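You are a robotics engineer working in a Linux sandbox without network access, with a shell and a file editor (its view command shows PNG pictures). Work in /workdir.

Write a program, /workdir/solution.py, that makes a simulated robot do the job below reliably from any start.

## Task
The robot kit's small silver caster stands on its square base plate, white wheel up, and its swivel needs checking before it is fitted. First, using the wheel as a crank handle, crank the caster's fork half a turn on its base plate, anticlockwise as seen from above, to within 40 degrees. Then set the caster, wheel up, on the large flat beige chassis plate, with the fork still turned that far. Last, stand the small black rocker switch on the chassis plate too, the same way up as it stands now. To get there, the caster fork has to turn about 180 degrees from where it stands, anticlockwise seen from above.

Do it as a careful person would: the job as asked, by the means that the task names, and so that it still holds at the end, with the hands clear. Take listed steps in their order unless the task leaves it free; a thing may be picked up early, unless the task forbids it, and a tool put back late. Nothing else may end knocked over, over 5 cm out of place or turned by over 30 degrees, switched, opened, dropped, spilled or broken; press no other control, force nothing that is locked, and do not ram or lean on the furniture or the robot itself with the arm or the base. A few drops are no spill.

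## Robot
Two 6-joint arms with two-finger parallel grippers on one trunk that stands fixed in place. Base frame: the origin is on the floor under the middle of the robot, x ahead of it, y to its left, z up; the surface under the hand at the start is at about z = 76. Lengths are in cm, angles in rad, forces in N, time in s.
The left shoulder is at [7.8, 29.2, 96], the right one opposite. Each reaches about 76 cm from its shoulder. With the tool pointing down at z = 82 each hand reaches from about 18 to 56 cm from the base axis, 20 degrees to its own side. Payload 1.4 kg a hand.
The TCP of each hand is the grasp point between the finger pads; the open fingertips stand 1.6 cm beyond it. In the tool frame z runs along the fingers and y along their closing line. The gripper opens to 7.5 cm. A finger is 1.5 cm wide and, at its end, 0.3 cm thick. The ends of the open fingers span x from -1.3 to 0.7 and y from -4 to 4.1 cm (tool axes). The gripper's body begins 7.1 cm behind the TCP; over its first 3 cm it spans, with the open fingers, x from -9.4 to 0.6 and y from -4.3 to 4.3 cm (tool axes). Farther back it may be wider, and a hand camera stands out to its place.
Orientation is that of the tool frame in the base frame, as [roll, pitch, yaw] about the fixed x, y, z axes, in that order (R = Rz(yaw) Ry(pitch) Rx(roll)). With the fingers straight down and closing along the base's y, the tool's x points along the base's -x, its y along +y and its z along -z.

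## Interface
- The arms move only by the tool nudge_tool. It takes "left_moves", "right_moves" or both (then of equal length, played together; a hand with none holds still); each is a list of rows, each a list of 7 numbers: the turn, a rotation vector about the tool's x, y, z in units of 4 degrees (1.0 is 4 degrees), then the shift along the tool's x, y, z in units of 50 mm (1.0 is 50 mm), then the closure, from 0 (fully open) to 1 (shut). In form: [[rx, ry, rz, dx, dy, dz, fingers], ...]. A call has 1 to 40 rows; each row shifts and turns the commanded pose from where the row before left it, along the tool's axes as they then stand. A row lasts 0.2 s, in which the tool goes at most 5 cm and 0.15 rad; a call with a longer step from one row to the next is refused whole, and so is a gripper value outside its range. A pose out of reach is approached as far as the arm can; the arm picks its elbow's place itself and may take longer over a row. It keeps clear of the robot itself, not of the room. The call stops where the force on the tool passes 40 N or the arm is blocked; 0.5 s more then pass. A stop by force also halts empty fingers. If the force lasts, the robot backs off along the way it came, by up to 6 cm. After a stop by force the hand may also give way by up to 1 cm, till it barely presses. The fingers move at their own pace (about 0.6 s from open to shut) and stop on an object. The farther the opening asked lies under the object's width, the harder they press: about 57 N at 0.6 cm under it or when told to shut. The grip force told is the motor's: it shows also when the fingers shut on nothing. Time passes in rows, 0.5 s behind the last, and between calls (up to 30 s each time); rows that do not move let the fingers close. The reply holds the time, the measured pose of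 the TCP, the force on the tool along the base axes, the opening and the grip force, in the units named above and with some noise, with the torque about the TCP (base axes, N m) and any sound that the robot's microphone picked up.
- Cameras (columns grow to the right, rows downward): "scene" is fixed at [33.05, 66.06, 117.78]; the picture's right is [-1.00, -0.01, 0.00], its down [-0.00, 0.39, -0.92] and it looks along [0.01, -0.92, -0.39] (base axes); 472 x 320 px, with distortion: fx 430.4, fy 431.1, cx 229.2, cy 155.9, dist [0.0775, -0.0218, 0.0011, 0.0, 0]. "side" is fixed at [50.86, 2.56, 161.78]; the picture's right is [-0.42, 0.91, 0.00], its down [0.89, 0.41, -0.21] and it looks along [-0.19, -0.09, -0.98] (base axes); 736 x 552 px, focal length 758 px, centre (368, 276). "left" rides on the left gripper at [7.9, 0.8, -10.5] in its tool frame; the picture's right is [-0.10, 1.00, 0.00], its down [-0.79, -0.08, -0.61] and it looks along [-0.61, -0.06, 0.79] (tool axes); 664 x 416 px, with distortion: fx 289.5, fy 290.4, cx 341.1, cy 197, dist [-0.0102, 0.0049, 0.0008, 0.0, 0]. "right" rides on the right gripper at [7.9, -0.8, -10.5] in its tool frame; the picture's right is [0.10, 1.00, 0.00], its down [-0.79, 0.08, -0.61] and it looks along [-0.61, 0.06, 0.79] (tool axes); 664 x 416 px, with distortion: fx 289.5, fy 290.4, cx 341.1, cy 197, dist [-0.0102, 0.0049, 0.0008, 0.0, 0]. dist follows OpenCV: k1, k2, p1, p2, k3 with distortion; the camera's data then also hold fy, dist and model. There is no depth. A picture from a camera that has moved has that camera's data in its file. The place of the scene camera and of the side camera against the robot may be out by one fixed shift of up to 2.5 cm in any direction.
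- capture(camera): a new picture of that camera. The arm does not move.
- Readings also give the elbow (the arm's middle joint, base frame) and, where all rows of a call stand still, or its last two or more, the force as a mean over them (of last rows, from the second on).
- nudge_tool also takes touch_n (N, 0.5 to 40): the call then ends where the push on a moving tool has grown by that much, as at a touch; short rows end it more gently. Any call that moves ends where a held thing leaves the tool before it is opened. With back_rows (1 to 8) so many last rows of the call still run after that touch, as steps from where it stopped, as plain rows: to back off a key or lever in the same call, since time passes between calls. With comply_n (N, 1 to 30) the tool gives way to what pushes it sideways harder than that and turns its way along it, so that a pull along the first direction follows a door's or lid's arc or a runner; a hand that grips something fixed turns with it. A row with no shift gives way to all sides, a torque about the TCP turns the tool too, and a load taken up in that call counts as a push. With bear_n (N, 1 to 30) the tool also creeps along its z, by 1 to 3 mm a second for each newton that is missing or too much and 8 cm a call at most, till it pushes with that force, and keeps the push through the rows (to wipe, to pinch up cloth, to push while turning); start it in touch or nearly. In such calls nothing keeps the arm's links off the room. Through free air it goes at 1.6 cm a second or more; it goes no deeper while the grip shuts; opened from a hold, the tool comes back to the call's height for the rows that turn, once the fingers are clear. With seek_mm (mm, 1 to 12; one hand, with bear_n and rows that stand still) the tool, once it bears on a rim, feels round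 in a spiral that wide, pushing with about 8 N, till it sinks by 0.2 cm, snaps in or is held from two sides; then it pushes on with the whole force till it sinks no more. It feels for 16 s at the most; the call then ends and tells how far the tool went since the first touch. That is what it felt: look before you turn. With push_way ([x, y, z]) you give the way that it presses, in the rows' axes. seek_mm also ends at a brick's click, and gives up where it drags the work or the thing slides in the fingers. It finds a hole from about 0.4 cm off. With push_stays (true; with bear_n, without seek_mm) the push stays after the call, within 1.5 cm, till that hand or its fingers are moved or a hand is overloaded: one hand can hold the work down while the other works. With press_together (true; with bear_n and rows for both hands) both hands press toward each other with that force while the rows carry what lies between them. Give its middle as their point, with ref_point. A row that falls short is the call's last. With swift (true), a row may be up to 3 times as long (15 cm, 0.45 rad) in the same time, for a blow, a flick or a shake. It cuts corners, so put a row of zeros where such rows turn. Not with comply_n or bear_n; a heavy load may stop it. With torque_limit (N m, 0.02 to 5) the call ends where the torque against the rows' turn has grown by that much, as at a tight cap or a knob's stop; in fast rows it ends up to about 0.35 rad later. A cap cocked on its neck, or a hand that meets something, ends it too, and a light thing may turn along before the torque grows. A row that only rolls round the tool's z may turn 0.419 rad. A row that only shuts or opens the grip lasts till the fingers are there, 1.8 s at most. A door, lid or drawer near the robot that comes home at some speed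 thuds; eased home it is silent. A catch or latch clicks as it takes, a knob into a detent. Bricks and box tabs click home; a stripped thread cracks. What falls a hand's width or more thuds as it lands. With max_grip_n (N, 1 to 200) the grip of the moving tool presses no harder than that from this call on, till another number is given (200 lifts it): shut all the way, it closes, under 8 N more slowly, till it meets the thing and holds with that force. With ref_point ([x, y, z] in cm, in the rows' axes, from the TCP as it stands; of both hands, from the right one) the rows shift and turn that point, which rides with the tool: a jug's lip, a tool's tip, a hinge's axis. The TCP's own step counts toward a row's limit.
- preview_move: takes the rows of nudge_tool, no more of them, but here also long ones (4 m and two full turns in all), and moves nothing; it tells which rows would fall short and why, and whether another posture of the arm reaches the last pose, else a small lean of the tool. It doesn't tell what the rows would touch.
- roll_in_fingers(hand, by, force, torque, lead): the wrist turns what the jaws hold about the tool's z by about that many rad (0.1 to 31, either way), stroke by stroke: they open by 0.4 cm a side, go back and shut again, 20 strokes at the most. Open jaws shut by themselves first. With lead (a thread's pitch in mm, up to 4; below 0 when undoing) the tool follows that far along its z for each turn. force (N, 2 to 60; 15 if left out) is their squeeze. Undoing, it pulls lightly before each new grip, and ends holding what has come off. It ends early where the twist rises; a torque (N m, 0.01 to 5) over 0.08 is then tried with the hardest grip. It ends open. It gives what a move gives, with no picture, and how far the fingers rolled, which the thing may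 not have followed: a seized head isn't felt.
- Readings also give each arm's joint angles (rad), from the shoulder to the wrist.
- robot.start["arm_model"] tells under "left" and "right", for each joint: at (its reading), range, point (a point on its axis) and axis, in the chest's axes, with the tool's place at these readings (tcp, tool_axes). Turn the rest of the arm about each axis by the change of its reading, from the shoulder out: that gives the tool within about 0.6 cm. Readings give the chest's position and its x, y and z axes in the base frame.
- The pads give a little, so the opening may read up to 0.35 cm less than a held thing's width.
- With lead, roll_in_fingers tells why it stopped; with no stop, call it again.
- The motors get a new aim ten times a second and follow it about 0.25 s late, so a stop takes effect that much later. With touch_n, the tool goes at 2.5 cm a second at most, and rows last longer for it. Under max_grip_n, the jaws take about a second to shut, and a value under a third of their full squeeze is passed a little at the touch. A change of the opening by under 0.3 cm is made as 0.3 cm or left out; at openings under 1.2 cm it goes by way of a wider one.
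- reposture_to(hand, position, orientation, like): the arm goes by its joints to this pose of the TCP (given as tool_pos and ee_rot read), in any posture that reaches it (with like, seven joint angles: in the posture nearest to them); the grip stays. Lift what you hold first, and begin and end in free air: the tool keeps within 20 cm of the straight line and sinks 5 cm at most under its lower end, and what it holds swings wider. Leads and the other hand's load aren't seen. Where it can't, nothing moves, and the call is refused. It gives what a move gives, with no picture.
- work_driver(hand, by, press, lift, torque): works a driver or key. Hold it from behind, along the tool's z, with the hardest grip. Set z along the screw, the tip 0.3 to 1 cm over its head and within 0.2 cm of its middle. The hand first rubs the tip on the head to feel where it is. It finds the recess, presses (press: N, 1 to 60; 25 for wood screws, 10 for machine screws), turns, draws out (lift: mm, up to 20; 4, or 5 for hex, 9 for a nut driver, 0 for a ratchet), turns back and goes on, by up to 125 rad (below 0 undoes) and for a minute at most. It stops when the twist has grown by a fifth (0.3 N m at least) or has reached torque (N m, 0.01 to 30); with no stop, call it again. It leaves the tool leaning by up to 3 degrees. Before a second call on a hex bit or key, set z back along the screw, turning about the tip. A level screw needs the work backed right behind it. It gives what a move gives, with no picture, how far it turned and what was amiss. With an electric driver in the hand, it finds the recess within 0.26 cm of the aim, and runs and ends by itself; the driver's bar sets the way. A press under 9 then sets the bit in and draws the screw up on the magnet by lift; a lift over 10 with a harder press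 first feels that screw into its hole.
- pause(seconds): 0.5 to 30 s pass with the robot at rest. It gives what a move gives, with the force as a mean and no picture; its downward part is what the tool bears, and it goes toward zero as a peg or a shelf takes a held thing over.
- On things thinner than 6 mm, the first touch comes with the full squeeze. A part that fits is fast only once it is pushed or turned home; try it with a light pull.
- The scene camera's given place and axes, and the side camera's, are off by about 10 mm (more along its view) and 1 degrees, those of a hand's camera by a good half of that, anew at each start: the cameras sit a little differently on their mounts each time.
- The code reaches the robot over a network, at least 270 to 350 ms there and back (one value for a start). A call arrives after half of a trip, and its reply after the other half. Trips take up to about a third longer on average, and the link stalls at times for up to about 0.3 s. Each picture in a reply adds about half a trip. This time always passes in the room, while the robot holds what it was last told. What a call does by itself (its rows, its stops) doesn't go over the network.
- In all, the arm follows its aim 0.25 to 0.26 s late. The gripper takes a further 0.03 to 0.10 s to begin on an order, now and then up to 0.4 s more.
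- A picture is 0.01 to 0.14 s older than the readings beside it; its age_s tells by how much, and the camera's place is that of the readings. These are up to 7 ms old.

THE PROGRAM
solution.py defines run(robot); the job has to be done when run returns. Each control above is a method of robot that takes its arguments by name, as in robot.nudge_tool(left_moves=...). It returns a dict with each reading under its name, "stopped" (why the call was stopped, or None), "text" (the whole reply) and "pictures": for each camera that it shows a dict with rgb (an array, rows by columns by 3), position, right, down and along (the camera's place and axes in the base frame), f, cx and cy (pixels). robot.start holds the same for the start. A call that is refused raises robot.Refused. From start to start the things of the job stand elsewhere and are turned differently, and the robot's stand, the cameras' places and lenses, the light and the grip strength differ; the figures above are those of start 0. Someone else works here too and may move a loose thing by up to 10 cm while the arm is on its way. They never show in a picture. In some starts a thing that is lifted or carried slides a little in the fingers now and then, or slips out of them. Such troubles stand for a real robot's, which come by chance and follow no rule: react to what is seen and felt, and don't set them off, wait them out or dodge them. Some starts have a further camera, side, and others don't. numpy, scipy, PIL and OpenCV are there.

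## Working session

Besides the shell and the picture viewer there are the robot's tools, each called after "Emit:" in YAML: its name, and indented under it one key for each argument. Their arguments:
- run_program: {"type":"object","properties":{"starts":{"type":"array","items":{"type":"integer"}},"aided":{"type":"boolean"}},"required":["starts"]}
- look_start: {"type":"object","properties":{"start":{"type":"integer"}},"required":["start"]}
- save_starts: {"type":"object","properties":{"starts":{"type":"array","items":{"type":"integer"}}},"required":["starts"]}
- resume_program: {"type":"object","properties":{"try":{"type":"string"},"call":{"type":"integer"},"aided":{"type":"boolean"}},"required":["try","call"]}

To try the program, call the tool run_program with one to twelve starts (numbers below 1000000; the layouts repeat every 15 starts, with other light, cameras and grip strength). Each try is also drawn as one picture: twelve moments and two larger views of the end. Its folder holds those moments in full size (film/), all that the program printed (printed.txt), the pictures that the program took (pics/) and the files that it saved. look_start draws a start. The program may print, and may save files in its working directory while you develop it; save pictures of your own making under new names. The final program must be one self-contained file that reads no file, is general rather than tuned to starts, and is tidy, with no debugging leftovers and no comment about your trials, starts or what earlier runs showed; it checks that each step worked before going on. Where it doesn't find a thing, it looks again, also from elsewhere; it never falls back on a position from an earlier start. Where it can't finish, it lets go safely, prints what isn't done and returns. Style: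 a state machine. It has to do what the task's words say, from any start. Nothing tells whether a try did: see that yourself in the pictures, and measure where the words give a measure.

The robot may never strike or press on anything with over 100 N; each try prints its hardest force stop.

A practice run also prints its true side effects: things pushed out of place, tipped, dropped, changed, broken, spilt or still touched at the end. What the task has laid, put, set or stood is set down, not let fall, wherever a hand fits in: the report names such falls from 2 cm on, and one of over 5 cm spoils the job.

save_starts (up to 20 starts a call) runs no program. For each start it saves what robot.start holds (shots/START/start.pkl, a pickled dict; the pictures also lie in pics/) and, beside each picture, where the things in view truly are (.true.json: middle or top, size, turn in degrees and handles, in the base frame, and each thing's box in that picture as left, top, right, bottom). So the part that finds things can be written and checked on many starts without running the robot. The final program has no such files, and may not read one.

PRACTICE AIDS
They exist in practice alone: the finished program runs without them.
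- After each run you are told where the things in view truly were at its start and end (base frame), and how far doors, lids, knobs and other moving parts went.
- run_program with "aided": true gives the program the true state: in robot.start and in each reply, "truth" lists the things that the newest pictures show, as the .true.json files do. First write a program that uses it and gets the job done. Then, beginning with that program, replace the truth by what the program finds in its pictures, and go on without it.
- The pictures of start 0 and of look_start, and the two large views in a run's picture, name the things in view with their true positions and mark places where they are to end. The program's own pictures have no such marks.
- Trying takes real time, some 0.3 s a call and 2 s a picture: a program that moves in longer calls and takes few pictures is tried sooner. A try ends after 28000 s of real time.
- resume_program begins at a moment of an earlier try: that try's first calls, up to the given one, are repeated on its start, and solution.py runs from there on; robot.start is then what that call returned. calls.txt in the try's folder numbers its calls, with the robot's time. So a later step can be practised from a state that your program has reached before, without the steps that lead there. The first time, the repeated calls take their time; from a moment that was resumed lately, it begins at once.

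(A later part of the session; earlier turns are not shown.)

```bash
cd /workdir; cat src/e_job.py | tail -n +331
```

```text
        shift = np.linalg.norm(sighting.pos - before.pos)
        if sighting.score < (FAINT if shift < 2 else SURE - 0.1):
            raise Setback(f"the {name} is not where it was", lost=True)
        self.things[name] = sighting._replace(
            angles=before.angles + wrap(sighting.angles - before.angles, sighting.shape.periods))
        return shift

    def inspect(self):
        """Look at a thing, from one side after another, until it is plain how it stands."""
        name, views, yaws = self.unsure[0], [], []
        for _ in range(5):
            arm, pos = self.arm, self.things[name].pos
            ahead = arm.axes.T @ (pos - arm.pos)
            if views or self.checked or np.linalg.norm(ahead - (0, 0, 7.5)) > 3.5 or arm.pose.lean > 0.5:
                arm, pose = self.planner(name).viewpoint(yaws)
                self.use(arm)
                arm.travel(pose)
            if arm.gap < 3:
                arm.open(4.5)
            views, yaws = [arm.view()] + views[:name == "switch"], yaws + [arm.pose.yaw]
            self.look(views, SHAPES[name])
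            if self.is_plain(self.things[name], views):
                break
        else:
            raise Setback(f"it is not plain how the {name} stands", lost=True)
        self.unsure.remove(name)
        if self.plate_margin(self.things[name].pos) > -2:
            self.plate = find_plate(views[:1], self.plate) or self.plate

    def is_plain(self, sighting, views):
        """Whether a sighting settles the fork's turn, or whether the switch stands or how it lies."""
        if sighting.shape is not CASTER:
            return sighting.score > SURE and sighting.margin > (0.05 if len(views) > 1 else 0.15)
        ray = views[0].origin - sighting.pos
        return sighting.score > SURE - 0.1 and ray[2] > 0.53 * np.linalg.norm(ray) and self.swivel.update(sighting)

    def check(self):
        """Have both things on the plate looked at once more."""
        self.unsure, self.checked = ["switch", "caster"], True

    # -- handling

    def grasp(self, arm, grip):
        """Come down on a thing, looking and correcting on the way, and close the fingers on it."""
        name = grip.shape.name

        def target():
            pose = grip.pose(self.things[name].pos, self.things[name].angles[0])
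            if not np.isfinite(self.planner(name).strain(arm, pose, slack=0.7)):
                raise Setback(f"the {name} needs another grip")
            return pose

        self.use(arm)
        self.checked, self.unsure = False, [name]
        self.failures[arm, grip.shape, grip.turn] += 1
        arm.open(grip.width + 2.2)
        if np.linalg.norm(arm.pos - target().raised(HOVER).pos) > 3 or abs(arm.pose.yaw - target().yaw) > 0.4:
            arm.travel(target().raised(HOVER))
        for rise, tolerance, leeway in ((HOVER, 0.7, 1.5), (POISE, 0.25, 0.5)):
            for _ in range(3):
                arm.steer(target().raised(rise), tolerance, stride=2.0)
                shift = self.look([arm.view()], [grip.shape])
                if shift > (3.5 if rise == HOVER else 1.8) or abs(arm.pose.yaw - target().yaw) > 0.6:
                    raise Setback(f"the {name} has been moved")
                if shift < leeway and abs(arm.pose.yaw - target().yaw) < 0.2:
                    break
        if grip.shape in TOPPLED_WIDTHS:
            arm.steer(target().lifted(1.0), 0.17, stride=1.0)
            arm.lower(target().pos[2])
        else:
            arm.steer(target(), 0.17, stride=1.0)
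        self.hold = Hold(arm, grip, None)
        self.handled.add(name)
        arm.grip()
        if abs(arm.gap - grip.width) > 0.3:
            raise Setback(f"the fingers closed to {arm.gap:.2f} cm on the {name}")

    def let_go(self):
        arm, grip, _ = self.hold
        self.things[grip.shape.name] = grip.final.thing_in(arm.pose._replace(pos=arm.pos))
        if arm.loaded:
            arm.open(min(arm.gap + 2.6, FULL_GAP))
        self.hold = None
        arm.steer(arm.pose.raised(POISE), 0.8, stride=1.2)
        arm.steer(arm.pose.raised(HOVER - POISE), 1.0, stride=3.0)

    def crank(self):
        """One stroke of the crank. Bearing on the wheel keeps the base from turning along."""
        _, arm, grip, angle = self.planner("caster").stroke(self.swivel.remaining)
        print(f"  the fork has turned {np.degrees(self.swivel.turned):.0f} degrees")
        self.grasp(arm, grip)
        arm.press()
        self.swivel.expected += 0.7 * angle
        pivot = self.things["caster"].pos
        arm.follow([arm.pose.turned(share * angle, pivot) for share in np.linspace(0, 1, 15)[1:]], rest=2)
        arm.stay()
        self.let_go()
        self.failures.clear()

    def bench_spots(self, name):
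        """Bare places on the bench with room for a thing and the hand, and their costs."""
        radius = self.things[name].shape.radius
        xy, room = MAP_XY[::8, ::8].reshape(-1, 2), self.room[::8, ::8].ravel()
        apart = np.linalg.norm(xy - self.planner(name).other.pos[:2], axis=-1)
        reach = np.min([np.linalg.norm(xy - arm.base[:2], axis=-1) for arm in self.arms], axis=0)
        fit = (room > radius + 1.8) & (apart > APART + 1.5) & (reach < 56) & (np.abs(xy[:, 1]) < 28)
        costs = ramp(room, radius + 3.3, radius + 1.8) + 0.03 * np.linalg.norm(xy - self.plate.xy, axis=-1)
        return np.insert(xy[fit], 2, SEEN_LEVEL, axis=1), costs[fit, None]

    def make_room(self):
        """Set the caster where the hand has the reach and the room to crank it all the way round."""
        planner, (spots, costs) = self.planner("caster"), self.bench_spots("caster")
        costs = costs + planner.pick_costs(TREAD_GRIPS, spots).max(axis=1, keepdims=True)
        self.carry(planner.carry(CARRY_GRIPS[CASTER], spots, costs))

    def raise_switch(self):
        """Stand the toppled switch up on the bench, or first lay it so that a hand can do that."""
        planner, (spots, costs) = self.planner("switch"), self.bench_spots("switch")
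        shape = planner.thing.shape
        onward = planner.pick_costs(RAISING_GRIPS[shape], spots)
        plans = (planner.carry(RAISING_GRIPS[shape], spots, costs),
                 planner.carry(CARRY_GRIPS[shape], spots, RELAY_COST + costs + onward))
        self.carry(min(plans, key=lambda plan: plan.cost))

    def carry_to_plate(self, name):
        """Carry a thing to the plate, or to a place from where the other hand can take it there."""
        planner, (spots, costs) = self.planner(name), self.bench_spots(name)
        grips = CARRY_GRIPS[planner.thing.shape]
        alongs, goal_costs = map(np.array, zip(*PLATE_SPOTS[planner.thing.shape].items()))
        goals = np.array([self.plate_spot(along) for along in alongs])
        goal_costs[np.linalg.norm(goals - planner.other.pos, axis=-1) < APART - 0.5] = np.inf
        direct = planner.carry(grips, goals, goal_costs[:, None])
        if direct.cost > RELAY_COST:
            relay = planner.carry(grips, spots, RELAY_COST + costs + planner.pick_costs(grips, spots, goals, goal_costs))
            if relay.cost <= direct.cost:
                self.carry(relay)
                return
        self.carry(direct, alongs[direct.index])

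    def carry(self, plan, along=None):
        """Take a thing to a spot. If that lies along the plate, it follows the plate as seen on arrival."""
        cost, arm, grip, spot, turn, clearance, _ = plan
        if not np.isfinite(cost):
            raise Setback("no hand can take the thing further", lost=True)
        self.grasp(arm, grip)
        self.hold = self.hold._replace(home=arm.pose)
        yaw = arm.pose.yaw + turn
        arm.steer(arm.pose.lifted(clearance), 0.6, stride=1.0)
        for _ in range(3):
            drop = grip.final.pose(spot, yaw - grip.final.turn)._replace(yaw=yaw)
            if not np.isfinite(arm.strain(drop, slack=0.9)):
                raise Setback(f"the place for the {grip.shape.name} is out of reach", lost=True)
            arm.steer(drop.lifted(clearance), 0.35, stride=2.0)
            if along is None:
                break
            plate = find_plate([arm.view()], self.plate)
            if plate is None or (self.on_plate("caster") and np.linalg.norm(plate.xy - self.plate.xy) > 3):
                raise Setback("the plate is not where it was", lost=True)
            self.plate, before = plate, spot
            spot = self.plate_spot(along)
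            if np.linalg.norm(spot - before) < 0.5:
                break
        arm.lower(drop.pos[2])
        self.let_go()
        self.failures.clear()

    # -- troubles and the end

    def get_clear(self):
        """Put back whatever is held, or failing that set it down where it is; then let go and rise."""
        for attempt in range(5):
            try:
                if self.hold is not None:
                    arm, _, home = self.hold
                    arm.follow([], rest=4)
                    if arm.loaded and home is not None and attempt < 4:
                        if attempt < 2:
                            arm.steer(home.lifted(max(arm.pos[2] - home.pos[2], CLEARANCE)), 0.5, stride=2.0)
                        arm.lower(home.pos[2])
                    self.let_go()
                for arm in self.arms:
                    if arm.pos[2] < BENCH_Z + 6:
                        arm.stay()
                        arm.follow([arm.pose.raised(BENCH_Z + 8 - arm.pos[2])], speed=1.0)
                return
            except Setback as setback:
                print(f"  while getting clear: {setback}")

    def finish(self, state):
        for arm in self.arms:
            try:
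                arm.park()
            except Setback as setback:
                print(f"  while parking: {setback}")
        if state is State.DONE:
            print(f"Done: the fork is turned by {np.degrees(self.swivel.turned):.0f} degrees; both parts stand on the plate.")
            return
        placed = {name for name, thing in self.things.items()
                  if self.plate and self.on_plate(name) and thing.shape is SHAPES[name][0] and name not in self.unsure}
        steps = {"cranking the fork half a turn": self.swivel and self.fork_turned(),
                 "setting the caster on the plate": "caster" in placed,
                 "standing the switch on the plate": "switch" in placed}
        print("Not done:", ", ".join(step for step, done in steps.items() if not done) or "the last check")


def run(robot):
    Job(robot).run()
```

```bash
cd /workdir; ls runs | tail -30; cat dev/v1.py; cat dev/show2.py; cat dev/rl.py
```

```text
008_start30
008_start31
008_start32
008_start33
008_start34
008_start35
008_start42
008_start44
009_start45
010_start45
011_start46
011_start47
011_start48
011_start49
011_start50
011_start51
011_start52
012_start49
013_start49
013_start53
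013_start54
013_start55
013_start56
013_start57
013_start58
013_start59
014_start60
014_start61
014_start63
014_start64
import os; os.environ['OMP_NUM_THREADS']='1'; os.environ['OPENBLAS_NUM_THREADS']='1'
import pickle, sys, glob, numpy as np, cv2, time
from multiprocessing import Pool
exec(''.join(open(f).read() for f in sorted(glob.glob('/workdir/src/[a-c]_*.py'))))
np.set_printoptions(precision=2, suppress=True, linewidth=200); cv2.setNumThreads(1)
def load(run):
    d = pickle.load(open(glob.glob('/workdir/runs/%s*/log.pkl' % run)[0], 'rb'))
    for e in d['log']: e['cal'] = d['cal'][e['cam']]
    return d['log']
def view_of(e):
    p, tcp, ax, gap = e['shot']; skew, mount = e['cal']
    return View(p, tcp, skew @ ax, gap, mount or given_mount(p, tcp, ax))
def tru(e, kind=None):
    """true (shape, pos, angles)"""
    if (kind or e['kind']) == 'caster':
        t = e['truth']['caster']; c = np.array(t['centre'])
        return Sighting(CASTER, c - (0, 0, .1), np.radians([t['yaw'] + e['truth']['caster fork']['now'] + 72.5, t['yaw']]), 0)
    t = e['truth']['rocker switch']; c = np.array(t['centre'])
    if t.get('tilt', 0) < 30: return Sighting(SWITCH, c - (0, 0, .7), np.radians([t['yaw']]), 0)
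    r = e['truth']['rocker']; d = np.array(r['centre']) - c; ax = np.array(r['axis'])
    if abs(ax[2]) < .5:
        h = np.cross(ax, (0, 0, 1)); h *= np.sign(h @ d); b = np.arctan2(h[1], h[0]); shape = SWITCH_ON_END; z = c[2] - .68
    else:
        h = -ax * np.sign(ax[2]); b0 = np.arctan2(d[1], d[0]); y = np.radians(t['yaw']) + np.pi / 2; b = b0 + wrap(y - b0, np.pi); shape = SWITCH_ON_SIDE; z = c[2] - .45
    return Sighting(shape, np.r_[c[:2] + .25 * heading(b), z], np.array([b]), 0)
def aerr(s, t): return np.degrees(wrap(s.angles - t.angles, t.shape.periods))
def lean_of(e): return np.degrees(np.arccos(-(e['cal'][0] @ e['shot'][2])[2, 2]))
def pmap(f, items):
    with Pool(2) as p: return p.map(f, items, chunksize=2)
SH = [SWITCH, SWITCH_ON_END, SWITCH_ON_SIDE, CASTER]
def pack(s): return s._replace(shape=SH.index(s.shape))
def unpack(s): return s._replace(shape=SH[s.shape])
def overlay(v, s, size=260, gamma=.7, draw=True):
    p = Patch(v, s.shape, s.pos, 1, 0); z = size / p.size
    im = cv2.warpAffine(v.rgb[..., ::-1].copy(), np.column_stack([np.eye(2) / p.zoom / z, p.corner + (.5 / z - .5) / p.zoom]), (size, size), flags=cv2.INTER_CUBIC | cv2.WARP_INVERSE_MAP)
    im = (255 * (im / 255.) ** gamma).astype(np.uint8)
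    for pts, convex, sh in s.shape.parts(s.angles, v.origin - s.pos) if draw else []:
        q = ((((v.project(s.pos + pts) - p.corner) * p.zoom + .5) * z - .5) * 16).round().astype(np.int32)
        cv2.polylines(im, [cv2.convexHull(q) if convex else q], True, (0, 255, 0), 1, cv2.LINE_AA, 4)
    return im
def label(im, t): cv2.putText(im, t, (4, 16), 0, .5, (0, 255, 255), 1); return im
def sheet(ims, n=5):
    while len(ims) % n: ims.append(ims[0] * 0)
    cv2.imwrite('/workdir/v/s.png', np.vstack([np.hstack(ims[i:i + n]) for i in range(0, len(ims), n)]))
def looks():
    D = pickle.load(open('/workdir/dev/looks.pkl', 'rb')); return D, {e['id']: e for e in D}
# show2.py c|s run:id ...
exec(open('/workdir/dev/rl.py').read())
name = {'c': 'caster', 's': 'rocker switch'}.get(sys.argv[1]); ims = []; C = {}
for a in sys.argv[2:]:
    r, i = a.split(':'); r = r.replace('/', '_start'); i = int(i)
    L = C[r] = C.get(r) or load(r); v = view_of(L[i])
    im = panel(v, L[i]['truth'][name]['centre'], 50, 2) if name else cv2.resize(v.rgb[..., ::-1], None, fx=0.6, fy=0.6)
    im = im.copy(); cv2.putText(im, a, (4, 14), 0, 0.45, (0, 255, 0), 1); ims.append(im)
while len(ims) % 3: ims.append(ims[0] * 0)
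cv2.imwrite('/workdir/v/s.png', np.vstack([np.hstack(ims[i:i + 3]) for i in range(0, len(ims), 3)]))
# load new-format run logs
import pickle, sys, glob, numpy as np, cv2
exec(''.join(open(f).read() for f in sorted(glob.glob('/workdir/src/[a-e]_*.py'))))
np.set_printoptions(precision=2, suppress=True, linewidth=200)
def load(run):
    d = pickle.load(open(glob.glob('/workdir/runs/%s*/log.pkl' % run)[0], 'rb'))
    for e in d['log']:
        skew, mount = d['cal'][e['cam']]
        e['cal'] = (skew, mount)
    return d['log']
def view_of(e):
    p, tcp, ax, gap = e['shot']; skew, mount = e['cal']
    return View(p, tcp, skew @ ax, gap, mount or given_mount(p, tcp, ax))
def panel(v, pos, half=70, zoom=3):
    c = v.project(np.array(pos, float)).round().astype(int)
    def crop(im):
        im = cv2.copyMakeBorder(im, half*3, half*3, half*3, half*3, cv2.BORDER_CONSTANT)
        cc = np.clip(c, -half*2, [v.width+half*2, v.height+half*2])
        return cv2.resize(im[cc[1]+half*2:cc[1]+half*4, cc[0]+half*2:cc[0]+half*4], None, fx=zoom, fy=zoom, interpolation=cv2.INTER_CUBIC)
    a = crop(v.rgb[..., ::-1].copy())
    f = crop(np.dstack([v.colours[..., FOREIGN]*255*(0.4+0.6*v.clear)]*3).astype(np.uint8))
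    return np.hstack([a, f])
```

```bash
cd /workdir; cat runs/014_start61/log.txt | cut -c1-230
```

```text
[0] SURVEY
[20]    plate 7 (array([ 56.25, -19.25]), 285) [0.72 1.  ] | true ([56.5, -19.6], -78.0)
[20]    survey caster [49.62 21.01 75.84] [331.  76.] sc 1.15 mg 0.12 switch [46.07  3.1  76.01] [60.] sc 1.31 mg 0.60 (array([ 56.25, -19.25]), 285) [[1.15], [1.31]] skew [-1.4 -0.7  1.5] [-0.1 -0.2 -1.5]
[20] INSPECT
[23]    look 8 l z85.7 caster [50.06 21.01 75.96] [331.  77.] sc 1.17 mg 0.20 | true  c[50.6, 21.1, 76.1] y-104 t0 r[46.8, 2.8, 76.7] y-122 t0 f-0
[23]    plain True swivel 0
[23] CRANK
[23]   the fork has turned 0 degrees
[23]    grasp left caster turn -90 askew 0 lean 0 width 2.4
[27]    look 9 l z84.0 caster [50.56 21.12 75.92] [330.  76.] sc 1.18 mg 0.14 | true  c[50.6, 21.1, 76.1] y-104 t0 r[46.8, 2.8, 76.7] y-122 t0 f-0
[33]    look 10 l z81.4 caster [50.65 21.32 75.97] [331.  77.] sc 1.15 mg 0.13 | true  c[50.6, 21.1, 76.1] y-104 t0 r[46.8, 2.8, 76.7] y-122 t0 f-0
[38]    gripped [51.98 20.69 78.99] 2.43 | true  c[50.5, 21.1, 76.1] y-104 t0 r[46.8, 2.8, 76.7] y-122 t0 f1
[49] INSPECT
[50]    look 11 l z82.5 caster [50.61 21.4  76.21] [30. 77.] sc 1.13 mg 0.17 | true  c[50.8, 21.1, 76.1] y-105 t0 r[46.8, 2.8, 76.7] y-122 t0 f61
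[50]    plain True swivel 60
[50] CRANK
[50]   the fork has turned 60 degrees
[50]    grasp left caster turn -90 askew 0 lean 5 width 2.4
[53]    look 12 l z84.3 caster [50.57 21.36 76.2 ] [30. 76.] sc 1.16 mg 0.16 | true  c[50.8, 21.1, 76.1] y-105 t0 r[46.8, 2.8, 76.7] y-122 t0 f61
[59]    look 13 l z81.8 caster [50.63 21.19 76.09] [31. 76.] sc 1.14 mg 0.17 | true  c[50.8, 21.1, 76.1] y-105 t0 r[46.8, 2.8, 76.7] y-122 t0 f61
[70]    gripped [51.7  21.94 79.07] 2.43 | true  c[50.5, 20.9, 76.1] y-104 t0 r[46.8, 2.8, 76.7] y-122 t0 f62
[81] INSPECT
[82]    look 14 l z82.8 caster [50.25 20.9  76.08] [89. 78.] sc 1.18 mg 0.17 | true  c[50.6, 20.9, 76.1] y-104 t0 r[46.8, 2.8, 76.7] y-122 t0 f121
[82]    plain True swivel 117
[82] CRANK
[82]   the fork has turned 117 degrees
[82]    grasp left caster turn -90 askew 0 lean 5 width 2.4
[85]    look 15 l z84.0 caster [50.2  20.79 76.13] [88. 77.] sc 1.18 mg 0.14 | true  c[50.6, 20.9, 76.1] y-104 t0 r[46.8, 2.8, 76.7] y-122 t0 f121
[89]    look 16 l z81.8 caster [50.31 20.79 76.01] [89. 77.] sc 1.20 mg 0.13 | true  c[50.6, 20.9, 76.1] y-104 t0 r[46.8, 2.8, 76.7] y-122 t0 f121
[94]    gripped [50.1  22.19 79.07] 2.43 | true  c[50.6, 20.6, 76.1] y-104 t0 r[46.8, 2.8, 76.7] y-122 t0 f119
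[102] INSPECT
[103]    look 17 l z82.8 caster [50.34 20.27 75.98] [148.  75.] sc 1.11 mg 0.09 | true  c[50.7, 20.6, 76.1] y-104 t0 r[46.8, 2.8, 76.7] y-122 t0 f181
[103]    plain True swivel 179
[103] CARRY_CASTER
[103]    grasp left caster turn 180 askew 0 lean 45 width 1.9
[107]    look 18 l z83.2 caster [50.68 20.54 75.35] [151.  77.] sc 0.96 mg 0.03 | true  c[50.7, 20.6, 76.1] y-104 t0 r[46.8, 2.8, 76.7] y-122 t0 f181
[111]    look 19 l z80.4 caster [49.89 12.57 75.4 ] [112. 161.] sc 1.08 mg 0.50 | true  c[49.8, 12.4, 76.1] y-116 t0 r[46.8, 2.8, 76.7] y-122 t0 f154
[111]   setback: the caster has been moved
[113] INSPECT
[115]    look 20 l z85.6 caster [49.48 12.52 75.73] [109. 244.] sc 1.12 mg 0.15 | true  c[49.8, 12.4, 76.1] y-116 t0 r[46.8, 2.8, 76.7] y-122 t0 f154
[115]    plain True swivel 151
[115] CRANK
[115]   the fork has turned 151 degrees
[115]    grasp left caster turn -90 askew 0 lean 5 width 2.4
[119]    look 21 l z83.7 caster [49.43 12.63 76.  ] [109. 244.] sc 1.17 mg 0.13 | true  c[49.8, 12.4, 76.1] y-116 t0 r[46.8, 2.8, 76.7] y-122 t0 f154
[122]    look 22 l z81.6 caster [49.52 12.62 75.99] [108. 244.] sc 1.17 mg 0.13 | true  c[49.8, 12.4, 76.1] y-116 t0 r[46.8, 2.8, 76.7] y-122 t0 f154
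[127]    gripped [48.93 13.99 79.01] 2.43 | true  c[50.2, 12.6, 76.1] y-116 t0 r[46.8, 2.8, 76.7] y-122 t0 f150
[136] INSPECT
[137]    look 23 l z83.5 caster [50.04 12.27 76.12] [136.  63.] sc 1.13 mg 0.10 | true  c[50.4, 12.4, 76.1] y-116 t0 r[46.8, 2.8, 76.7] y-122 t0 f180
[137]    plain True swivel 178
[137] CARRY_CASTER
[137]    grasp left caster turn 180 askew 0 lean 45 width 1.9
[141]    look 24 l z83.5 caster [50.42 12.52 75.39] [136.  64.] sc 1.04 mg 0.13 | true  c[50.4, 12.4, 76.1] y-116 t0 r[46.8, 2.8, 76.7] y-122 t0 f180
[145]    look 25 l z80.4 caster [50.53 12.36 75.39] [136.  65.] sc 1.00 mg 0.10 | true  c[50.4, 12.4, 76.1] y-116 t0 r[46.8, 2.8, 76.7] y-122 t0 f180
[151]    gripped [49.45 13.73 78.24] 1.86 | true  c[50.7, 12.4, 76.2] y-111 t1 r[46.8, 2.8, 76.7] y-122 t0 f174
[156]   setback: the left arm has lost what it held
[157]   while getting clear: the left arm stopped in row 1 (left hand): the held thing left the tool; the commanded pose is now the measured one
[163] INSPECT
[166]    look 26 l z85.4 caster [50.16 11.31 75.44] [-213. -296.] sc 1.18 mg 0.26 | true  c[50.3, 11.4, 76.1] y-117 t0 r[46.8, 2.8, 76.7] y-122 t0 f192
[166]    plain True swivel 189
[166] CARRY_CASTER
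[166]    grasp left caster turn 180 askew 0 lean 45 width 1.9
[170]    look 27 l z82.7 caster [50.33 11.41 75.3 ] [-212. -295.] sc 0.94 mg 0.10 | true  c[50.3, 11.4, 76.1] y-117 t0 r[46.8, 2.8, 76.7] y-122 t0 f192
[173]    look 28 l z80.4 caster [50.41 11.39 75.33] [-212. -295.] sc 0.92 mg 0.10 | true  c[50.3, 11.4, 76.1] y-117 t0 r[46.8, 2.8, 76.7] y-122 t0 f192
[179]    gripped [48.82 12.33 78.08] 1.82 | true  c[50.3, 11.3, 76.2] y-118 t1 r[46.8, 2.8, 76.7] y-122 t0 f192
[198]    plate 29 (array([ 56.25, -19.25]), 286) [0.32 0.52] | true ([56.5, -19.6], -78.0)
[212]    lowered [ 54.21 -14.83  78.66] expected 79.17 | true  c[55.8, -16.2, 76.5] y-132 t3 r[46.8, 2.8, 76.7] y-122 t0 f206
[218] INSPECT
[221]    look 30 r z85.1 caster [ 55.75 -16.01  76.37] [-212. -132.] sc 0.96 mg 0.06 | true  c[55.7, -16.2, 76.4] y-132 t0 r[46.8, 2.8, 76.7] y-122 t0 f206
[221]    plain True swivel 206
[221]    plate 30 (array([ 56.75, -19.5 ]), 283) [0.67 0.88] | true ([56.6, -19.7], -78.0)
[221] CARRY_SWITCH
[221]    grasp right switch turn 0 askew 0 lean 20 width 1.05
[225]    look 31 r z83.2 switch [46.88  3.28 76.29] [58.] sc 1.33 mg 0.44 | true  c[55.7, -16.2, 76.4] y-132 t0 r[46.8, 2.8, 76.7] y-122 t0 f206
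[228]    look 32 r z80.8 switch [46.85  3.33 76.09] [58.] sc 1.32 mg 0.69 | true  c[55.7, -16.2, 76.4] y-132 t0 r[46.8, 2.8, 76.7] y-122 t0 f206
[233]    gripped [46.8   3.34 78.24] 0.99 | true  c[55.7, -16.2, 76.4] y-132 t0 r[46.8, 2.8, 76.7] y-122 t0 f206
[255]    plate 33 (array([ 56.75, -20.  ]), 282) [0.6  0.86] | true ([56.6, -19.7], -78.0)
[257]    plate 34 (array([ 56.75, -20.  ]), 281) [0.61 0.86] | true ([56.6, -19.7], -78.0)
[258]   setback: dropped on purpose
[263] INSPECT
[266]    look 35 r z85.3 switch [ 57.14 -22.46  76.02] [28.] sc 1.21 mg 0.24 | true  c[55.7, -16.2, 76.4] y-132 t0 r[56.9, -22.6, 77.0] y-152 t0 f206
[266]    plain True swivel 206
[266]    plate 35 (array([ 56.75, -19.75]), 283) [0.65 0.92] | true ([56.6, -19.7], -78.0)
[266] CHECK
[266] INSPECT
[268]    look 36 r z85.5 switch [ 57.2  -22.54  75.89] [29.] sc 1.21 mg 0.24 | true  c[55.7, -16.2, 76.4] y-132 t0 r[56.9, -22.6, 77.0] y-152 t0 f206
[268]    plain True swivel 206
[268]    plate 36 (array([ 56.5, -20. ]), 281) [0.65 0.91] | true ([56.6, -19.7], -78.0)
[268] INSPECT
[270]    look 37 r z85.1 caster [ 55.78 -16.01  76.32] [-212. -132.] sc 0.98 mg 0.08 | true  c[55.7, -16.2, 76.4] y-132 t0 r[56.9, -22.6, 77.0] y-152 t0 f206
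[270]    plain True swivel 205
[270]    plate 37 (array([ 56.75, -19.5 ]), 283) [0.65 0.88] | true ([56.6, -19.7], -78.0)
[271] Done: the fork is turned by 205 degrees; both parts stand on the plate.
```

```bash
cd /workdir; grep -n -A60 "dropped on purpose" runs/014_start64/log.txt | cut -c1-200 | head -90
```

```text
61:[198]   setback: dropped on purpose
62-[203] INSPECT
63-[204]    look 30 r z85.5 switchS [ 41.59 -11.8   76.49] [224.] sc 1.02 mg 0.05 | true  c[45.7, -22.6, 76.4] y161 t0 r[41.5, -12.5, 77.2] y-44 t169 f187
64-[204]    plain False swivel 188
65-[206]    look 31 r z85.8 switch [ 41.25 -12.05  76.27] [136.] sc 1.00 mg 0.15 | true  c[45.7, -22.6, 76.4] y161 t0 r[41.5, -12.5, 77.2] y-44 t169 f187
66-[206]    plain True swivel 188
67-[206]    plate 31 (array([ 44.75, -19.75]), 107) [0.37 0.42] | true ([44.6, -20.4], 105.0)
68-[206] CHECK
69-[206] INSPECT
70-[208]    look 32 r z86.0 switch [ 41.14 -11.72  75.71] [137.] sc 1.02 mg 0.15 | true  c[45.7, -22.6, 76.4] y161 t0 r[41.5, -12.5, 77.2] y-44 t169 f187
71-[208]    plain True swivel 188
72-[208]    plate 32 (array([ 44.75, -19.5 ]), 106) [0.38 0.42] | true ([44.6, -20.4], 105.0)
73-[208] INSPECT
74-[210]    look 33 r z85.8 caster [ 45.78 -22.59  76.36] [ 67. -17.] sc 1.07 mg 0.22 | true  c[45.7, -22.6, 76.4] y161 t0 r[41.5, -12.5, 77.2] y-44 t169 f187
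75-[210]    plain True swivel 189
76-[210]    plate 33 (array([ 44.5, -20.5]), 107) [0.57 0.74] | true ([44.6, -20.4], 105.0)
77-[210] CARRY_SWITCH
78-[210]    grasp right switch turn 0 askew 0 lean 0 width 1.05
79-[214]    look 34 r z82.6 switch [ 41.14 -11.67  75.91] [138.] sc 1.16 mg 0.74 | true  c[45.7, -22.6, 76.4] y161 t0 r[41.5, -12.5, 77.2] y-44 t169 f187
80-[217]    look 35 r z80.5 switch [ 41.11 -11.63  76.02] [138.] sc 1.15 mg 0.75 | true  c[45.7, -22.6, 76.4] y161 t0 r[41.5, -12.5, 77.2] y-44 t169 f187
81-[222]    gripped [ 41.04 -11.72  78.19] 0.97 | true  c[45.8, -22.5, 76.4] y161 t0 r[41.5, -12.6, 77.2] y-44 t169 f188
82-[230]    plate 36 (array([ 44.75, -19.75]), 105) [0.4  0.47] | true ([44.8, -20.3], 104.0)
83-[232]    plate 37 (array([ 44.75, -19.75]), 106) [0.39 0.47] | true ([44.8, -20.3], 104.0)
84:[233]   setback: dropped on purpose
85-[238] INSPECT
86-[240]    look 38 r z85.5 switchE [ 42.97 -13.08  76.79] [-64.] sc 1.18 mg 0.24 | true  c[45.8, -22.5, 76.4] y161 t0 r[43.0, -13.2, 77.0] y114 t81 f188
87-[240]    plain True swivel 189
88-[240]    plate 38 (array([ 44.75, -19.75]), 105) [0.43 0.5 ] | true ([44.8, -20.3], 104.0)
89-[240] RAISE_SWITCH
90-[240]    grasp right switchE turn 180 askew 0 lean 0 width 1.05
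91-[244]    look 39 r z83.5 switchE [ 42.91 -12.84  76.6 ] [-64.] sc 1.18 mg 0.39 | true  c[45.8, -22.5, 76.4] y161 t0 r[43.0, -13.2, 77.0] y114 t81 f188
92-[247]    look 40 r z80.7 switchE [ 42.87 -12.84  76.63] [-64.] sc 1.14 mg 0.39 | true  c[45.8, -22.5, 76.4] y161 t0 r[43.0, -13.2, 77.0] y114 t81 f188
93-[255]    lowered [ 43.07 -13.07  78.11] expected 78.23 | true  c[45.8, -22.5, 76.4] y161 t0 r[43.0, -13.2, 77.0] y116 t81 f188
94-[257]    gripped [ 43.15 -13.16  78.08] 0.97 | true  c[45.8, -22.5, 76.4] y160 t0 r[43.2, -13.1, 77.0] y114 t81 f189
95-[273]    lowered [40.16 -6.22 77.8 ] expected 77.90 | true  c[45.8, -22.5, 76.4] y160 t0 r[40.4, -6.5, 76.7] y114 t81 f189
96-[278] INSPECT
97-[279]    look 41 r z82.1 switchE [40.18 -6.13 76.51] [-67.] sc 1.27 mg 0.24 | true  c[45.8, -22.5, 76.4] y160 t0 r[40.4, -6.6, 76.7] y112 t81 f189
98-[279]    plain True swivel 189
99-[279] RAISE_SWITCH
100-[279]    grasp right switchE turn 0 askew 0 lean -37 width 1.05
101-[282]   setback: the right arm is at the end of its reach
102-[282] INSPECT
103-[284]    look 42 r z86.0 switchE [40.15 -5.82 76.4 ] [-67.] sc 1.14 mg 0.24 | true  c[45.8, -22.5, 76.4] y160 t0 r[40.4, -6.6, 76.7] y112 t81 f189
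104-[284]    plain True swivel 189
105-[284] RAISE_SWITCH
106-[284]    grasp right switchE turn 0 askew 0 lean -37 width 1.05
107-[288]    look 43 r z83.0 switchE [40.12 -6.9  76.78] [-67.] sc 1.17 mg 0.58 | true  c[45.8, -22.5, 76.4] y160 t0 r[40.4, -6.6, 76.7] y112 t81 f189
108-[291]    look 44 r z80.7 switchE [40.06 -6.71 76.54] [-66.] sc 1.11 mg 0.56 | true  c[45.8, -22.5, 76.4] y160 t0 r[40.4, -6.6, 76.7] y112 t81 f189
109-[301]    lowered [40.52 -7.66 78.  ] expected 78.18 | true  c[45.8, -22.5, 76.4] y160 t0 r[40.4, -6.6, 76.7] y112 t81 f189
110-[303]    gripped [40.41 -7.67 78.03] 0.95 | true  c[46.1, -22.4, 76.4] y159 t0 r[40.1, -6.6, 76.8] y107 t82 f190
111-[321]    lowered [39.37 -5.75 79.06] expected 78.41 | true  c[46.1, -22.4, 76.4] y159 t0 r[40.7, -7.4, 76.7] y156 t10 f190
112-[327] INSPECT
113-[329]    look 45 r z86.1 switch [40.76 -6.59 76.05] [-23.] sc 1.34 mg 0.24 | true  c[46.1, -22.4, 76.4] y159 t0 r[40.6, -7.5, 76.7] y156 t0 f190
114-[329]    plain True swivel 189
115-[329] CARRY_SWITCH
116-[329]    grasp right switch turn 0 askew 0 lean 0 width 1.05
117-[333]    look 46 r z83.2 switch [40.68 -6.73 76.1 ] [-22.] sc 1.35 mg 0.74 | true  c[46.1, -22.4, 76.4] y159 t0 r[40.6, -7.5, 76.7] y156 t0 f190
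118-[336]    look 47 r z80.8 switch [40.57 -6.7  76.17] [-22.] sc 1.36 mg 0.82 | true  c[46.1, -22.4, 76.4] y159 t0 r[40.6, -7.5, 76.7] y156 t0 f190
119-[341]    gripped [40.4  -6.79 78.03] 0.98 | true  c[46.1, -22.4, 76.4] y159 t0 r[40.4, -7.6, 76.7] y156 t1 f190
120-[349]    plate 48 (array([ 45.75, -20.  ]), 102) [0.6  0.78] | true ([45.2, -20.1], 102.0)
121-[353]    plate 49 (array([ 45.75, -19.75]), 102) [0.68 0.85] | true ([45.2, -20.1], 102.0)
122-[362]    lowered [ 44.58 -14.41  78.17] expected 78.78 | true  c[46.1, -22.4, 76.4] y159 t0 r[44.5, -14.8, 77.0] y156 t0 f190
123-[367] INSPECT
124-[368]    look 50 r z82.8 switch [ 44.54 -14.52  76.48] [-22.] sc 1.23 mg 0.27 | true  c[46.1, -22.4, 76.4] y159 t0 r[44.4, -14.8, 77.0] y156 t0 f190
125-[368]    plain True swivel 189
126-[368]    plate 50 (array([ 45.75, -20.  ]), 102) [0.68 0.82] | true ([45.2, -20.1], 102.0)
127-[368] CHECK
128-[368] INSPECT
129-[370]    look 51 r z85.9 switch [ 44.73 -14.55  76.38] [-22.] sc 1.23 mg 0.26 | true  c[46.1, -22.4, 76.4] y159 t0 r[44.4, -14.8, 77.0] y156 t0 f190
130-[370]    plain True swivel 189
131-[370]    plate 51 (array([ 45.75, -20.  ]), 103) [0.7  0.84] | true ([45.2, -20.1], 102.0)
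132-[370] INSPECT
133-[372]    look 52 r z85.7 caster [ 46.49 -22.59  76.28] [ 67. -19.] sc 1.04 mg 0.13 | true  c[46.1, -22.4, 76.4] y159 t0 r[44.4, -14.8, 77.0] y156 t0 f190
134-[372]    plain True swivel 191
135-[372]    plate 52 (array([ 45.75, -20.25]), 102) [0.63 0.81] | true ([45.2, -20.1], 102.0)
136-[373] Done: the fork is turned by 191 degrees; both parts stand on the plate.
```

```bash
cd /workdir; for d in runs/01[0-4]_*; do echo $d; awk '/CARRY_CASTER|MAKE_ROOM/{f=1} /CARRY_SWITCH|CRANK/{f=0} f && /grasp|gripped|lowered|setback/' $d/log.txt | sed -E 's/r\[[^]]*\] y-?[0-9]+ t[0-9]+//' | cut -c1-130; done 2>/dev/null | head -120
```

```text
runs/010_start45
[146]    grasp left caster turn 180 lean 15 width 1.9
[159]    gripped [45.2  18.68 78.88] 1.86 | true  c[45.1, 16.6, 76.2] y-169 t1  f182
runs/011_start46
[93]    grasp left caster turn 180 lean 5 width 1.9
[105]    gripped [49.27 21.5  78.74] 1.87 | true  c[50.6, 20.5, 76.2] y-111 t1  f187
[135]    grasp right caster turn 180 lean 25 width 1.9
[148]    gripped [44.88 11.18 79.3 ] 1.83 | true  c[46.1, 11.9, 76.1] y-32 t0  f183
runs/011_start47
[20]    grasp left caster turn 180 lean 20 width 1.9
[37]    gripped [57.06 14.66 79.57] 1.88 | true  c[58.8, 13.8, 76.2] y66 t1  f2
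[165]    grasp right caster turn 0 lean 5 width 1.9
[177]    gripped [45.28 -8.11 78.83] 1.86 | true  c[43.9, -6.4, 76.1] y58 t0  f182
runs/011_start48
[20]    grasp right caster turn 0 lean 10 width 1.9
[34]    gripped [50.89 -9.94 79.05] 1.86 | true  c[50.2, -8.9, 76.1] y-124 t1  f-1
[128]    grasp right caster turn 180 lean 0 width 1.9
[140]    gripped [41.44 -4.53 78.87] 1.86 | true  c[42.6, -5.9, 76.1] y-122 t0  f178
runs/011_start49
[114]    grasp right caster turn 0 lean 15 width 1.9
[131]    gripped [41.88  8.49 79.71] 1.85 | true  c[42.1, 5.8, 76.1] y177 t0  f179
runs/011_start50
[20]    grasp right caster turn 0 lean 30 width 1.9
[33]    gripped [55.92 -0.46 79.7 ] 1.84 | true  c[54.8, -0.8, 76.1] y-74 t0  f-5
[131]    grasp right caster turn 180 lean 5 width 1.9
[143]    gripped [40.77 -4.3  79.16] 1.85 | true  c[42.3, -5.3, 76.1] y-88 t0  f175
runs/011_start51
[20]    grasp left caster turn 180 lean 5 width 1.9
[35]    gripped [46.06 13.51 78.85] 1.88 | true  c[46.5, 10.9, 76.1] y32 t0  f1
[148]    grasp right caster turn 180 lean 5 width 1.9
[160]    gripped [39.29  0.94 79.3 ] 1.86 | true  c[38.8, 2.9, 76.1] y28 t0  f178
runs/011_start52
[20]    grasp left caster turn 180 lean 20 width 1.9
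[40]   setback: the fingers closed to 0.00 cm on the caster
[46]    grasp left caster turn 180 lean 20 width 1.9
[60]   setback: the fingers closed to 0.00 cm on the caster
[66]    grasp left caster turn 180 lean 20 width 1.9
[69]   setback: the caster has been moved
[69]    grasp left caster turn 180 lean 25 width 1.9
[77]   setback: the caster does not stand where it was
[97]    grasp left caster turn 180 lean 25 width 1.9
[109]   setback: the caster does not stand where it was
[128]    grasp left caster turn 180 lean 20 width 1.9
[144]    gripped [62.05 19.   80.09] 1.84 | true  c[63.5, 19.1, 76.2] y104 t3  f-4
[256]    grasp right caster turn 0 lean 10 width 1.9
[279]    gripped [43.76 -6.1  79.5 ] 1.84 | true  c[42.6, -6.3, 76.1] y99 t0  f185
runs/012_start49
runs/013_start49
[89]    grasp right caster turn 0 lean 20 width 1.9
[105]    gripped [42.39  8.89 79.51] 1.83 | true  c[42.4, 5.9, 76.2] y172 t1  f180
runs/013_start53
[90]    grasp right caster turn 180 lean 15 width 1.9
[108]    gripped [38.74  9.8  78.45] 1.88 | true  c[38.0, 10.5, 76.2] y40 t1  f173
runs/013_start54
[97]    grasp left caster turn 180 lean 30 width 1.9
[109]    gripped [48.86  7.89 78.45] 1.86 | true  c[50.6, 6.7, 76.2] y-92 t2  f176
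runs/013_start55
[20]    grasp left caster turn 0 lean 5 width 1.9
[33]    gripped [46.55 20.73 78.44] 1.89 | true  c[45.7, 21.7, 76.2] y-120 t1  f-1
[57]    grasp left caster turn 0 lean 5 width 1.9
[69]    gripped [45.34 14.99 78.42] 1.89 | true  c[44.5, 15.8, 76.2] y-121 t1  f2
[87]    grasp left caster turn 0 lean 5 width 1.9
[99]    gripped [45.16 15.32 78.59] 1.87 | true  c[44.4, 16.1, 76.1] y-123 t0  f8
[120]    grasp left caster turn 0 lean 5 width 1.9
[132]    gripped [45.65 14.93 78.68] 1.89 | true  c[44.7, 15.8, 76.1] y-123 t0  f10
[222]    grasp left caster turn 180 lean 30 width 1.9
[238]   setback: the fingers closed to 0.00 cm on the caster
[244]    grasp left caster turn 180 lean 30 width 1.9
[261]    gripped [43.92 17.32 78.55] 1.87 | true  c[44.7, 15.5, 76.1] y-121 t1  f161
[264]   setback: the left arm stopped in row 2 (left hand): the held thing left the tool; the commanded pose is now the measured o
[270]    grasp left caster turn 180 lean 30 width 1.9
[303]   setback: the fingers closed to 0.00 cm on the caster
[309]    grasp left caster turn 180 lean 30 width 1.9
[328]   setback: the fingers closed to 0.00 cm on the caster
[334]    grasp left caster turn 180 lean 30 width 1.9
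[337]   setback: the caster has been moved
[337]    grasp left caster turn 180 lean 25 width 1.9
[344]   setback: the caster does not stand where it was
[386]    grasp right caster turn 0 lean 30 width 1.9
[407]    gripped [40.3  18.46 79.87] 1.82 | true  c[39.4, 16.5, 76.1] y161 t0  f175
[410]   setback: the right arm stopped in row 2 (right hand): the held thing left the tool; the commanded pose is now the measured
[416]    grasp right caster turn 0 lean 30 width 1.9
[422]   setback: the caster needs another grip
[422]    grasp left caster turn 0 lean 0 width 1.9
[435]    gripped [41.16 19.03 78.6 ] 1.84 | true  c[40.2, 17.9, 76.1] y167 t0  f170
[457]    grasp right caster turn 0 lean 25 width 1.9
[474]    gripped [36.7  16.39 79.63] 1.84 | true  c[36.3, 14.0, 76.1] y166 t0  f183
runs/013_start56
[93]    grasp right caster turn 0 lean 20 width 1.9
[106]    gripped [37.25 13.37 78.92] 1.85 | true  c[36.5, 11.8, 76.2] y156 t1  f188
runs/013_start57
[20]    grasp left caster turn 180 lean 40 width 1.9
[32]   setback: the caster does not stand where it was
[52]    grasp left caster turn 180 lean 40 width 1.9
[66]    gripped [63.82  7.01 78.13] 1.86 | true  c[66.2, 5.4, 76.2] y81 t2  f-0
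[75]   setback: the left arm stopped in row 2 (left hand): the force on the tool passed its limit at 40 N (the readings are from a
[90]    grasp left caster turn 180 lean 40 width 1.9
[94]   setback: the caster does not stand where it was
[113]    grasp right caster turn 180 lean 45 width 1.9
[124]   setback: the caster does not stand where it was
[145]    grasp right caster turn 180 lean 45 width 1.9
[153]   setback: the caster does not stand where it was
[173]    grasp right caster turn 180 lean 45 width 1.9
[177]   setback: the caster does not stand where it was
[197]    grasp right caster turn 180 lean 45 width 1.9
[207]   setback: the caster does not stand where it was
[228]    grasp right caster turn 180 lean 45 width 1.9
[232]   setback: the caster does not stand where it was
[252]    grasp right caster turn 180 lean 45 width 1.9
[259]   setback: the caster does not stand where it was
[279]    grasp right caster turn 180 lean 50 width 1.9
[283]   setback: the caster does not stand where it was
[291]   setback: the left arm is at the end of its reach
[310]    grasp right caster turn 180 lean 45 width 1.9
[314]   setback: the caster does not stand where it was
[334]    grasp right caster turn 180 lean 45 width 1.9
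[338]   setback: the caster does not stand where it was
[358]    grasp right caster turn 180 lean 45 width 1.9
[365]   setback: the caster does not stand where it was
[385]    grasp right caster turn 180 lean 45 width 1.9
```

```bash
cd /workdir; cat dev/mk.py; cat dev/v7.py; cat dev/v3.py; grep -n "t169\|t1[0-9][0-9]" runs/01[0-4]*/log.txt | grep look | cut -c1-160
```

```text
# cache of all near looks
exec(open('/workdir/dev/rl.py').read())
import re
out = []
for run in sorted(sum((glob.glob('/workdir/runs/%s*/log.pkl' % a) for a in sys.argv[1:]), [])):
    name = run.split('/')[-2]; L = load(name); seen = 0
    for line in open(run.replace('log.pkl', 'log.txt')):
        m = re.search(r'look (\d+) (.) z(\S+) (caster|switch)', line)
        if not m: continue
        seen += 1
        if name == '013_start59' and 6 < seen < 70: continue
        i = int(m[1]); e = L[i]
        out.append(dict(id='%s/%s:%d' % (name[:3], name[9:], i), kind=m[4], shot=e['shot'], cal=e['cal'], cam=e['cam'], truth=e['truth'], who=e['who']))
pickle.dump(out, open('/workdir/dev/looks.pkl', 'wb')); print(len(out))
exec(open('/workdir/dev/v1.py').read())
R=pickle.load(open('/workdir/dev/surv.pkl','rb')); VV={}
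def feats(v,f):
    p=Patch(v,f.shape,f.pos,1,.3); e,b=p.templates(f.pos,f.angles); m=np.abs(e)
    agree=(np.conj(e)/(m+1e-12)*p.edges).real
    inside=np.maximum(b,0); outside=np.maximum(-b,0)
    return [np.vdot(e,p.edges).real,np.vdot(b,p.foreign),(m*np.tanh(1.5*agree)).sum(),(m*np.clip(agree,-1,.7)).sum(),np.vdot(inside,p.foreign)/inside.sum(),np.vdot(outside,p.foreign)/outside.sum(),p.per_cm/p.zoom]
X=[];ims={'caster':[],'switch':[]}
for run,kind,good,c in R:
    if run not in VV: VV={run:[view_of(e) for e in load(run)[:8]]}
    V=VV[run]; F=[unpack(f) for _,f in c]; x=np.mean([feats(V[i],f) for (i,_),f in zip(c,F)],0)
    X.append((run,kind,good,np.r_[x,np.linalg.norm(F[0].pos-F[1].pos),abs(F[0].pos[2]-76.3)]))
    ims[kind].append((x[0]+x[1]-9*good,label(overlay(V[c[0][0]],F[0],200),'%s %.2f'%(run[-2:],x[0]+x[1]))))
pickle.dump(X,open('/workdir/dev/sf.pkl','wb'))
sheet([i for k in ims for _,i in sorted(ims[k],key=lambda t:-t[0])[:12]],6)
for kind in ims:
    g=np.array([x[3] for x in X if x[1]==kind and x[2]]); b=np.array([x[3] for x in X if x[1]==kind and not x[2]])
    print(kind,'edge blob tanh clip in out res dis dz\n',np.percentile(g,[0,10,50,100],axis=0),'\n',np.percentile(b,[0,50,95,100],axis=0))
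    for n,w in dict(a=[1,1,0,0,0,0,0,0,0],b=[0,1,2,0,0,0,0,0,0],c=[0,1,3,0,0,-1,0,0,0],d=[1,1,0,0,0,-1,0,0,0],e=[0,1,0,3,0,0,0,0,0],f=[1,1,0,0,0,0,0,-.1,0],g=[0,0,2,0,1,-2,0,0,0],h=[0,1,2,0,0,0,0,-.1,0]).items():
        print(n,np.sort(g@w)[:3],np.sort(b@w)[-3:],'sep %.2f'%(((g@w).min()-(b@w).max())/(np.median(g@w)-np.median(b@w))))
exec(open('/workdir/dev/v1.py').read())
D,BY=looks()
S=[e for e in D if e['kind']=='switch']; C=[e for e in D if e['kind']=='caster' and e['id'] not in('010/45:9','013/55:47')][::int(sys.argv[1])]
def one(e):
    v=view_of(e); t=tru(e); rng=np.random.default_rng(int(e['id'].split(':')[1])); return [pack(fit_shape([v],sh,t.pos+rng.normal(size=3)*.3)) for sh in (SH[:3] if e['kind']=='switch' else SH[3:])]
R=pmap(one,S); o=[]
for e,r in zip(S,R):
    t=tru(e); k=SH.index(t.shape); s=unpack(r[k]); sc=np.array([x.score for x in r]); o.append([sc[k],sc[k]-np.delete(sc,k).max(),(s.pos-t.pos)[2],abs(aerr(s,t)[0]),t.pos[2]>76.15])
o=np.array(o); print('switch score,margin,dz,da\n',np.percentile(o[:,:4],[0,5,50,95,100],axis=0),'dz bench %.2f plate %.2f'%(o[o[:,4]==0,2].mean(),o[o[:,4]==1,2].mean()))
t0=time.time(); R=pmap(one,C); o=np.array([[r[0].score,(r[0].pos-tru(e).pos)[2],*np.abs(aerr(r[0],tru(e)))] for e,r in zip(C,R)]); print('caster %.2fs\n'%((time.time()-t0)*2/len(C)),np.percentile(o,[0,5,50,95,100],axis=0))
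ims=[]
for e,r,x in zip(C,R,o):
    if x[2:].max()>11 or x[0]<.85: v=view_of(e); d=v.origin-r[0].pos; print(e['id'],round(lean_of(e)),'ray %.0f'%np.degrees(np.arccos(d[2]/np.linalg.norm(d))),x); ims.append(label(overlay(v,unpack(r[0])),e['id']))
sheet(ims[:20])
runs/014_start63/log.txt:63:[219]    look 29 r z85.6 switch [ 49.37 -20.76  75.5 ] [16.] sc 1.12 mg 0.32 | true  c[45.2, -19.8, 76.4] y-148 t0 r[48.8, -20.8, 77
runs/014_start63/log.txt:68:[221]    look 30 r z85.7 switch [ 49.21 -20.71  75.6 ] [16.] sc 1.11 mg 0.02 | true  c[45.2, -19.8, 76.4] y-148 t0 r[48.8, -20.8, 77
runs/014_start63/log.txt:70:[223]    look 31 r z85.6 switch [ 49.3  -20.32  75.75] [22.] sc 1.03 mg 0.18 | true  c[45.2, -19.8, 76.4] y-148 t0 r[48.8, -20.8, 77
runs/014_start63/log.txt:74:[225]    look 32 r z85.7 caster [ 45.79 -19.4   76.65] [97. 33.] sc 1.15 mg 0.19 | true  c[45.2, -19.8, 76.4] y-148 t0 r[48.8, -20.8
runs/014_start64/log.txt:63:[204]    look 30 r z85.5 switchS [ 41.59 -11.8   76.49] [224.] sc 1.02 mg 0.05 | true  c[45.7, -22.6, 76.4] y161 t0 r[41.5, -12.5, 7
runs/014_start64/log.txt:65:[206]    look 31 r z85.8 switch [ 41.25 -12.05  76.27] [136.] sc 1.00 mg 0.15 | true  c[45.7, -22.6, 76.4] y161 t0 r[41.5, -12.5, 77
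runs/014_start64/log.txt:70:[208]    look 32 r z86.0 switch [ 41.14 -11.72  75.71] [137.] sc 1.02 mg 0.15 | true  c[45.7, -22.6, 76.4] y161 t0 r[41.5, -12.5, 77
runs/014_start64/log.txt:74:[210]    look 33 r z85.8 caster [ 45.78 -22.59  76.36] [ 67. -17.] sc 1.07 mg 0.22 | true  c[45.7, -22.6, 76.4] y161 t0 r[41.5, -12.
runs/014_start64/log.txt:79:[214]    look 34 r z82.6 switch [ 41.14 -11.67  75.91] [138.] sc 1.16 mg 0.74 | true  c[45.7, -22.6, 76.4] y161 t0 r[41.5, -12.5, 77
runs/014_start64/log.txt:80:[217]    look 35 r z80.5 switch [ 41.11 -11.63  76.02] [138.] sc 1.15 mg 0.75 | true  c[45.7, -22.6, 76.4] y161 t0 r[41.5, -12.5, 77
```

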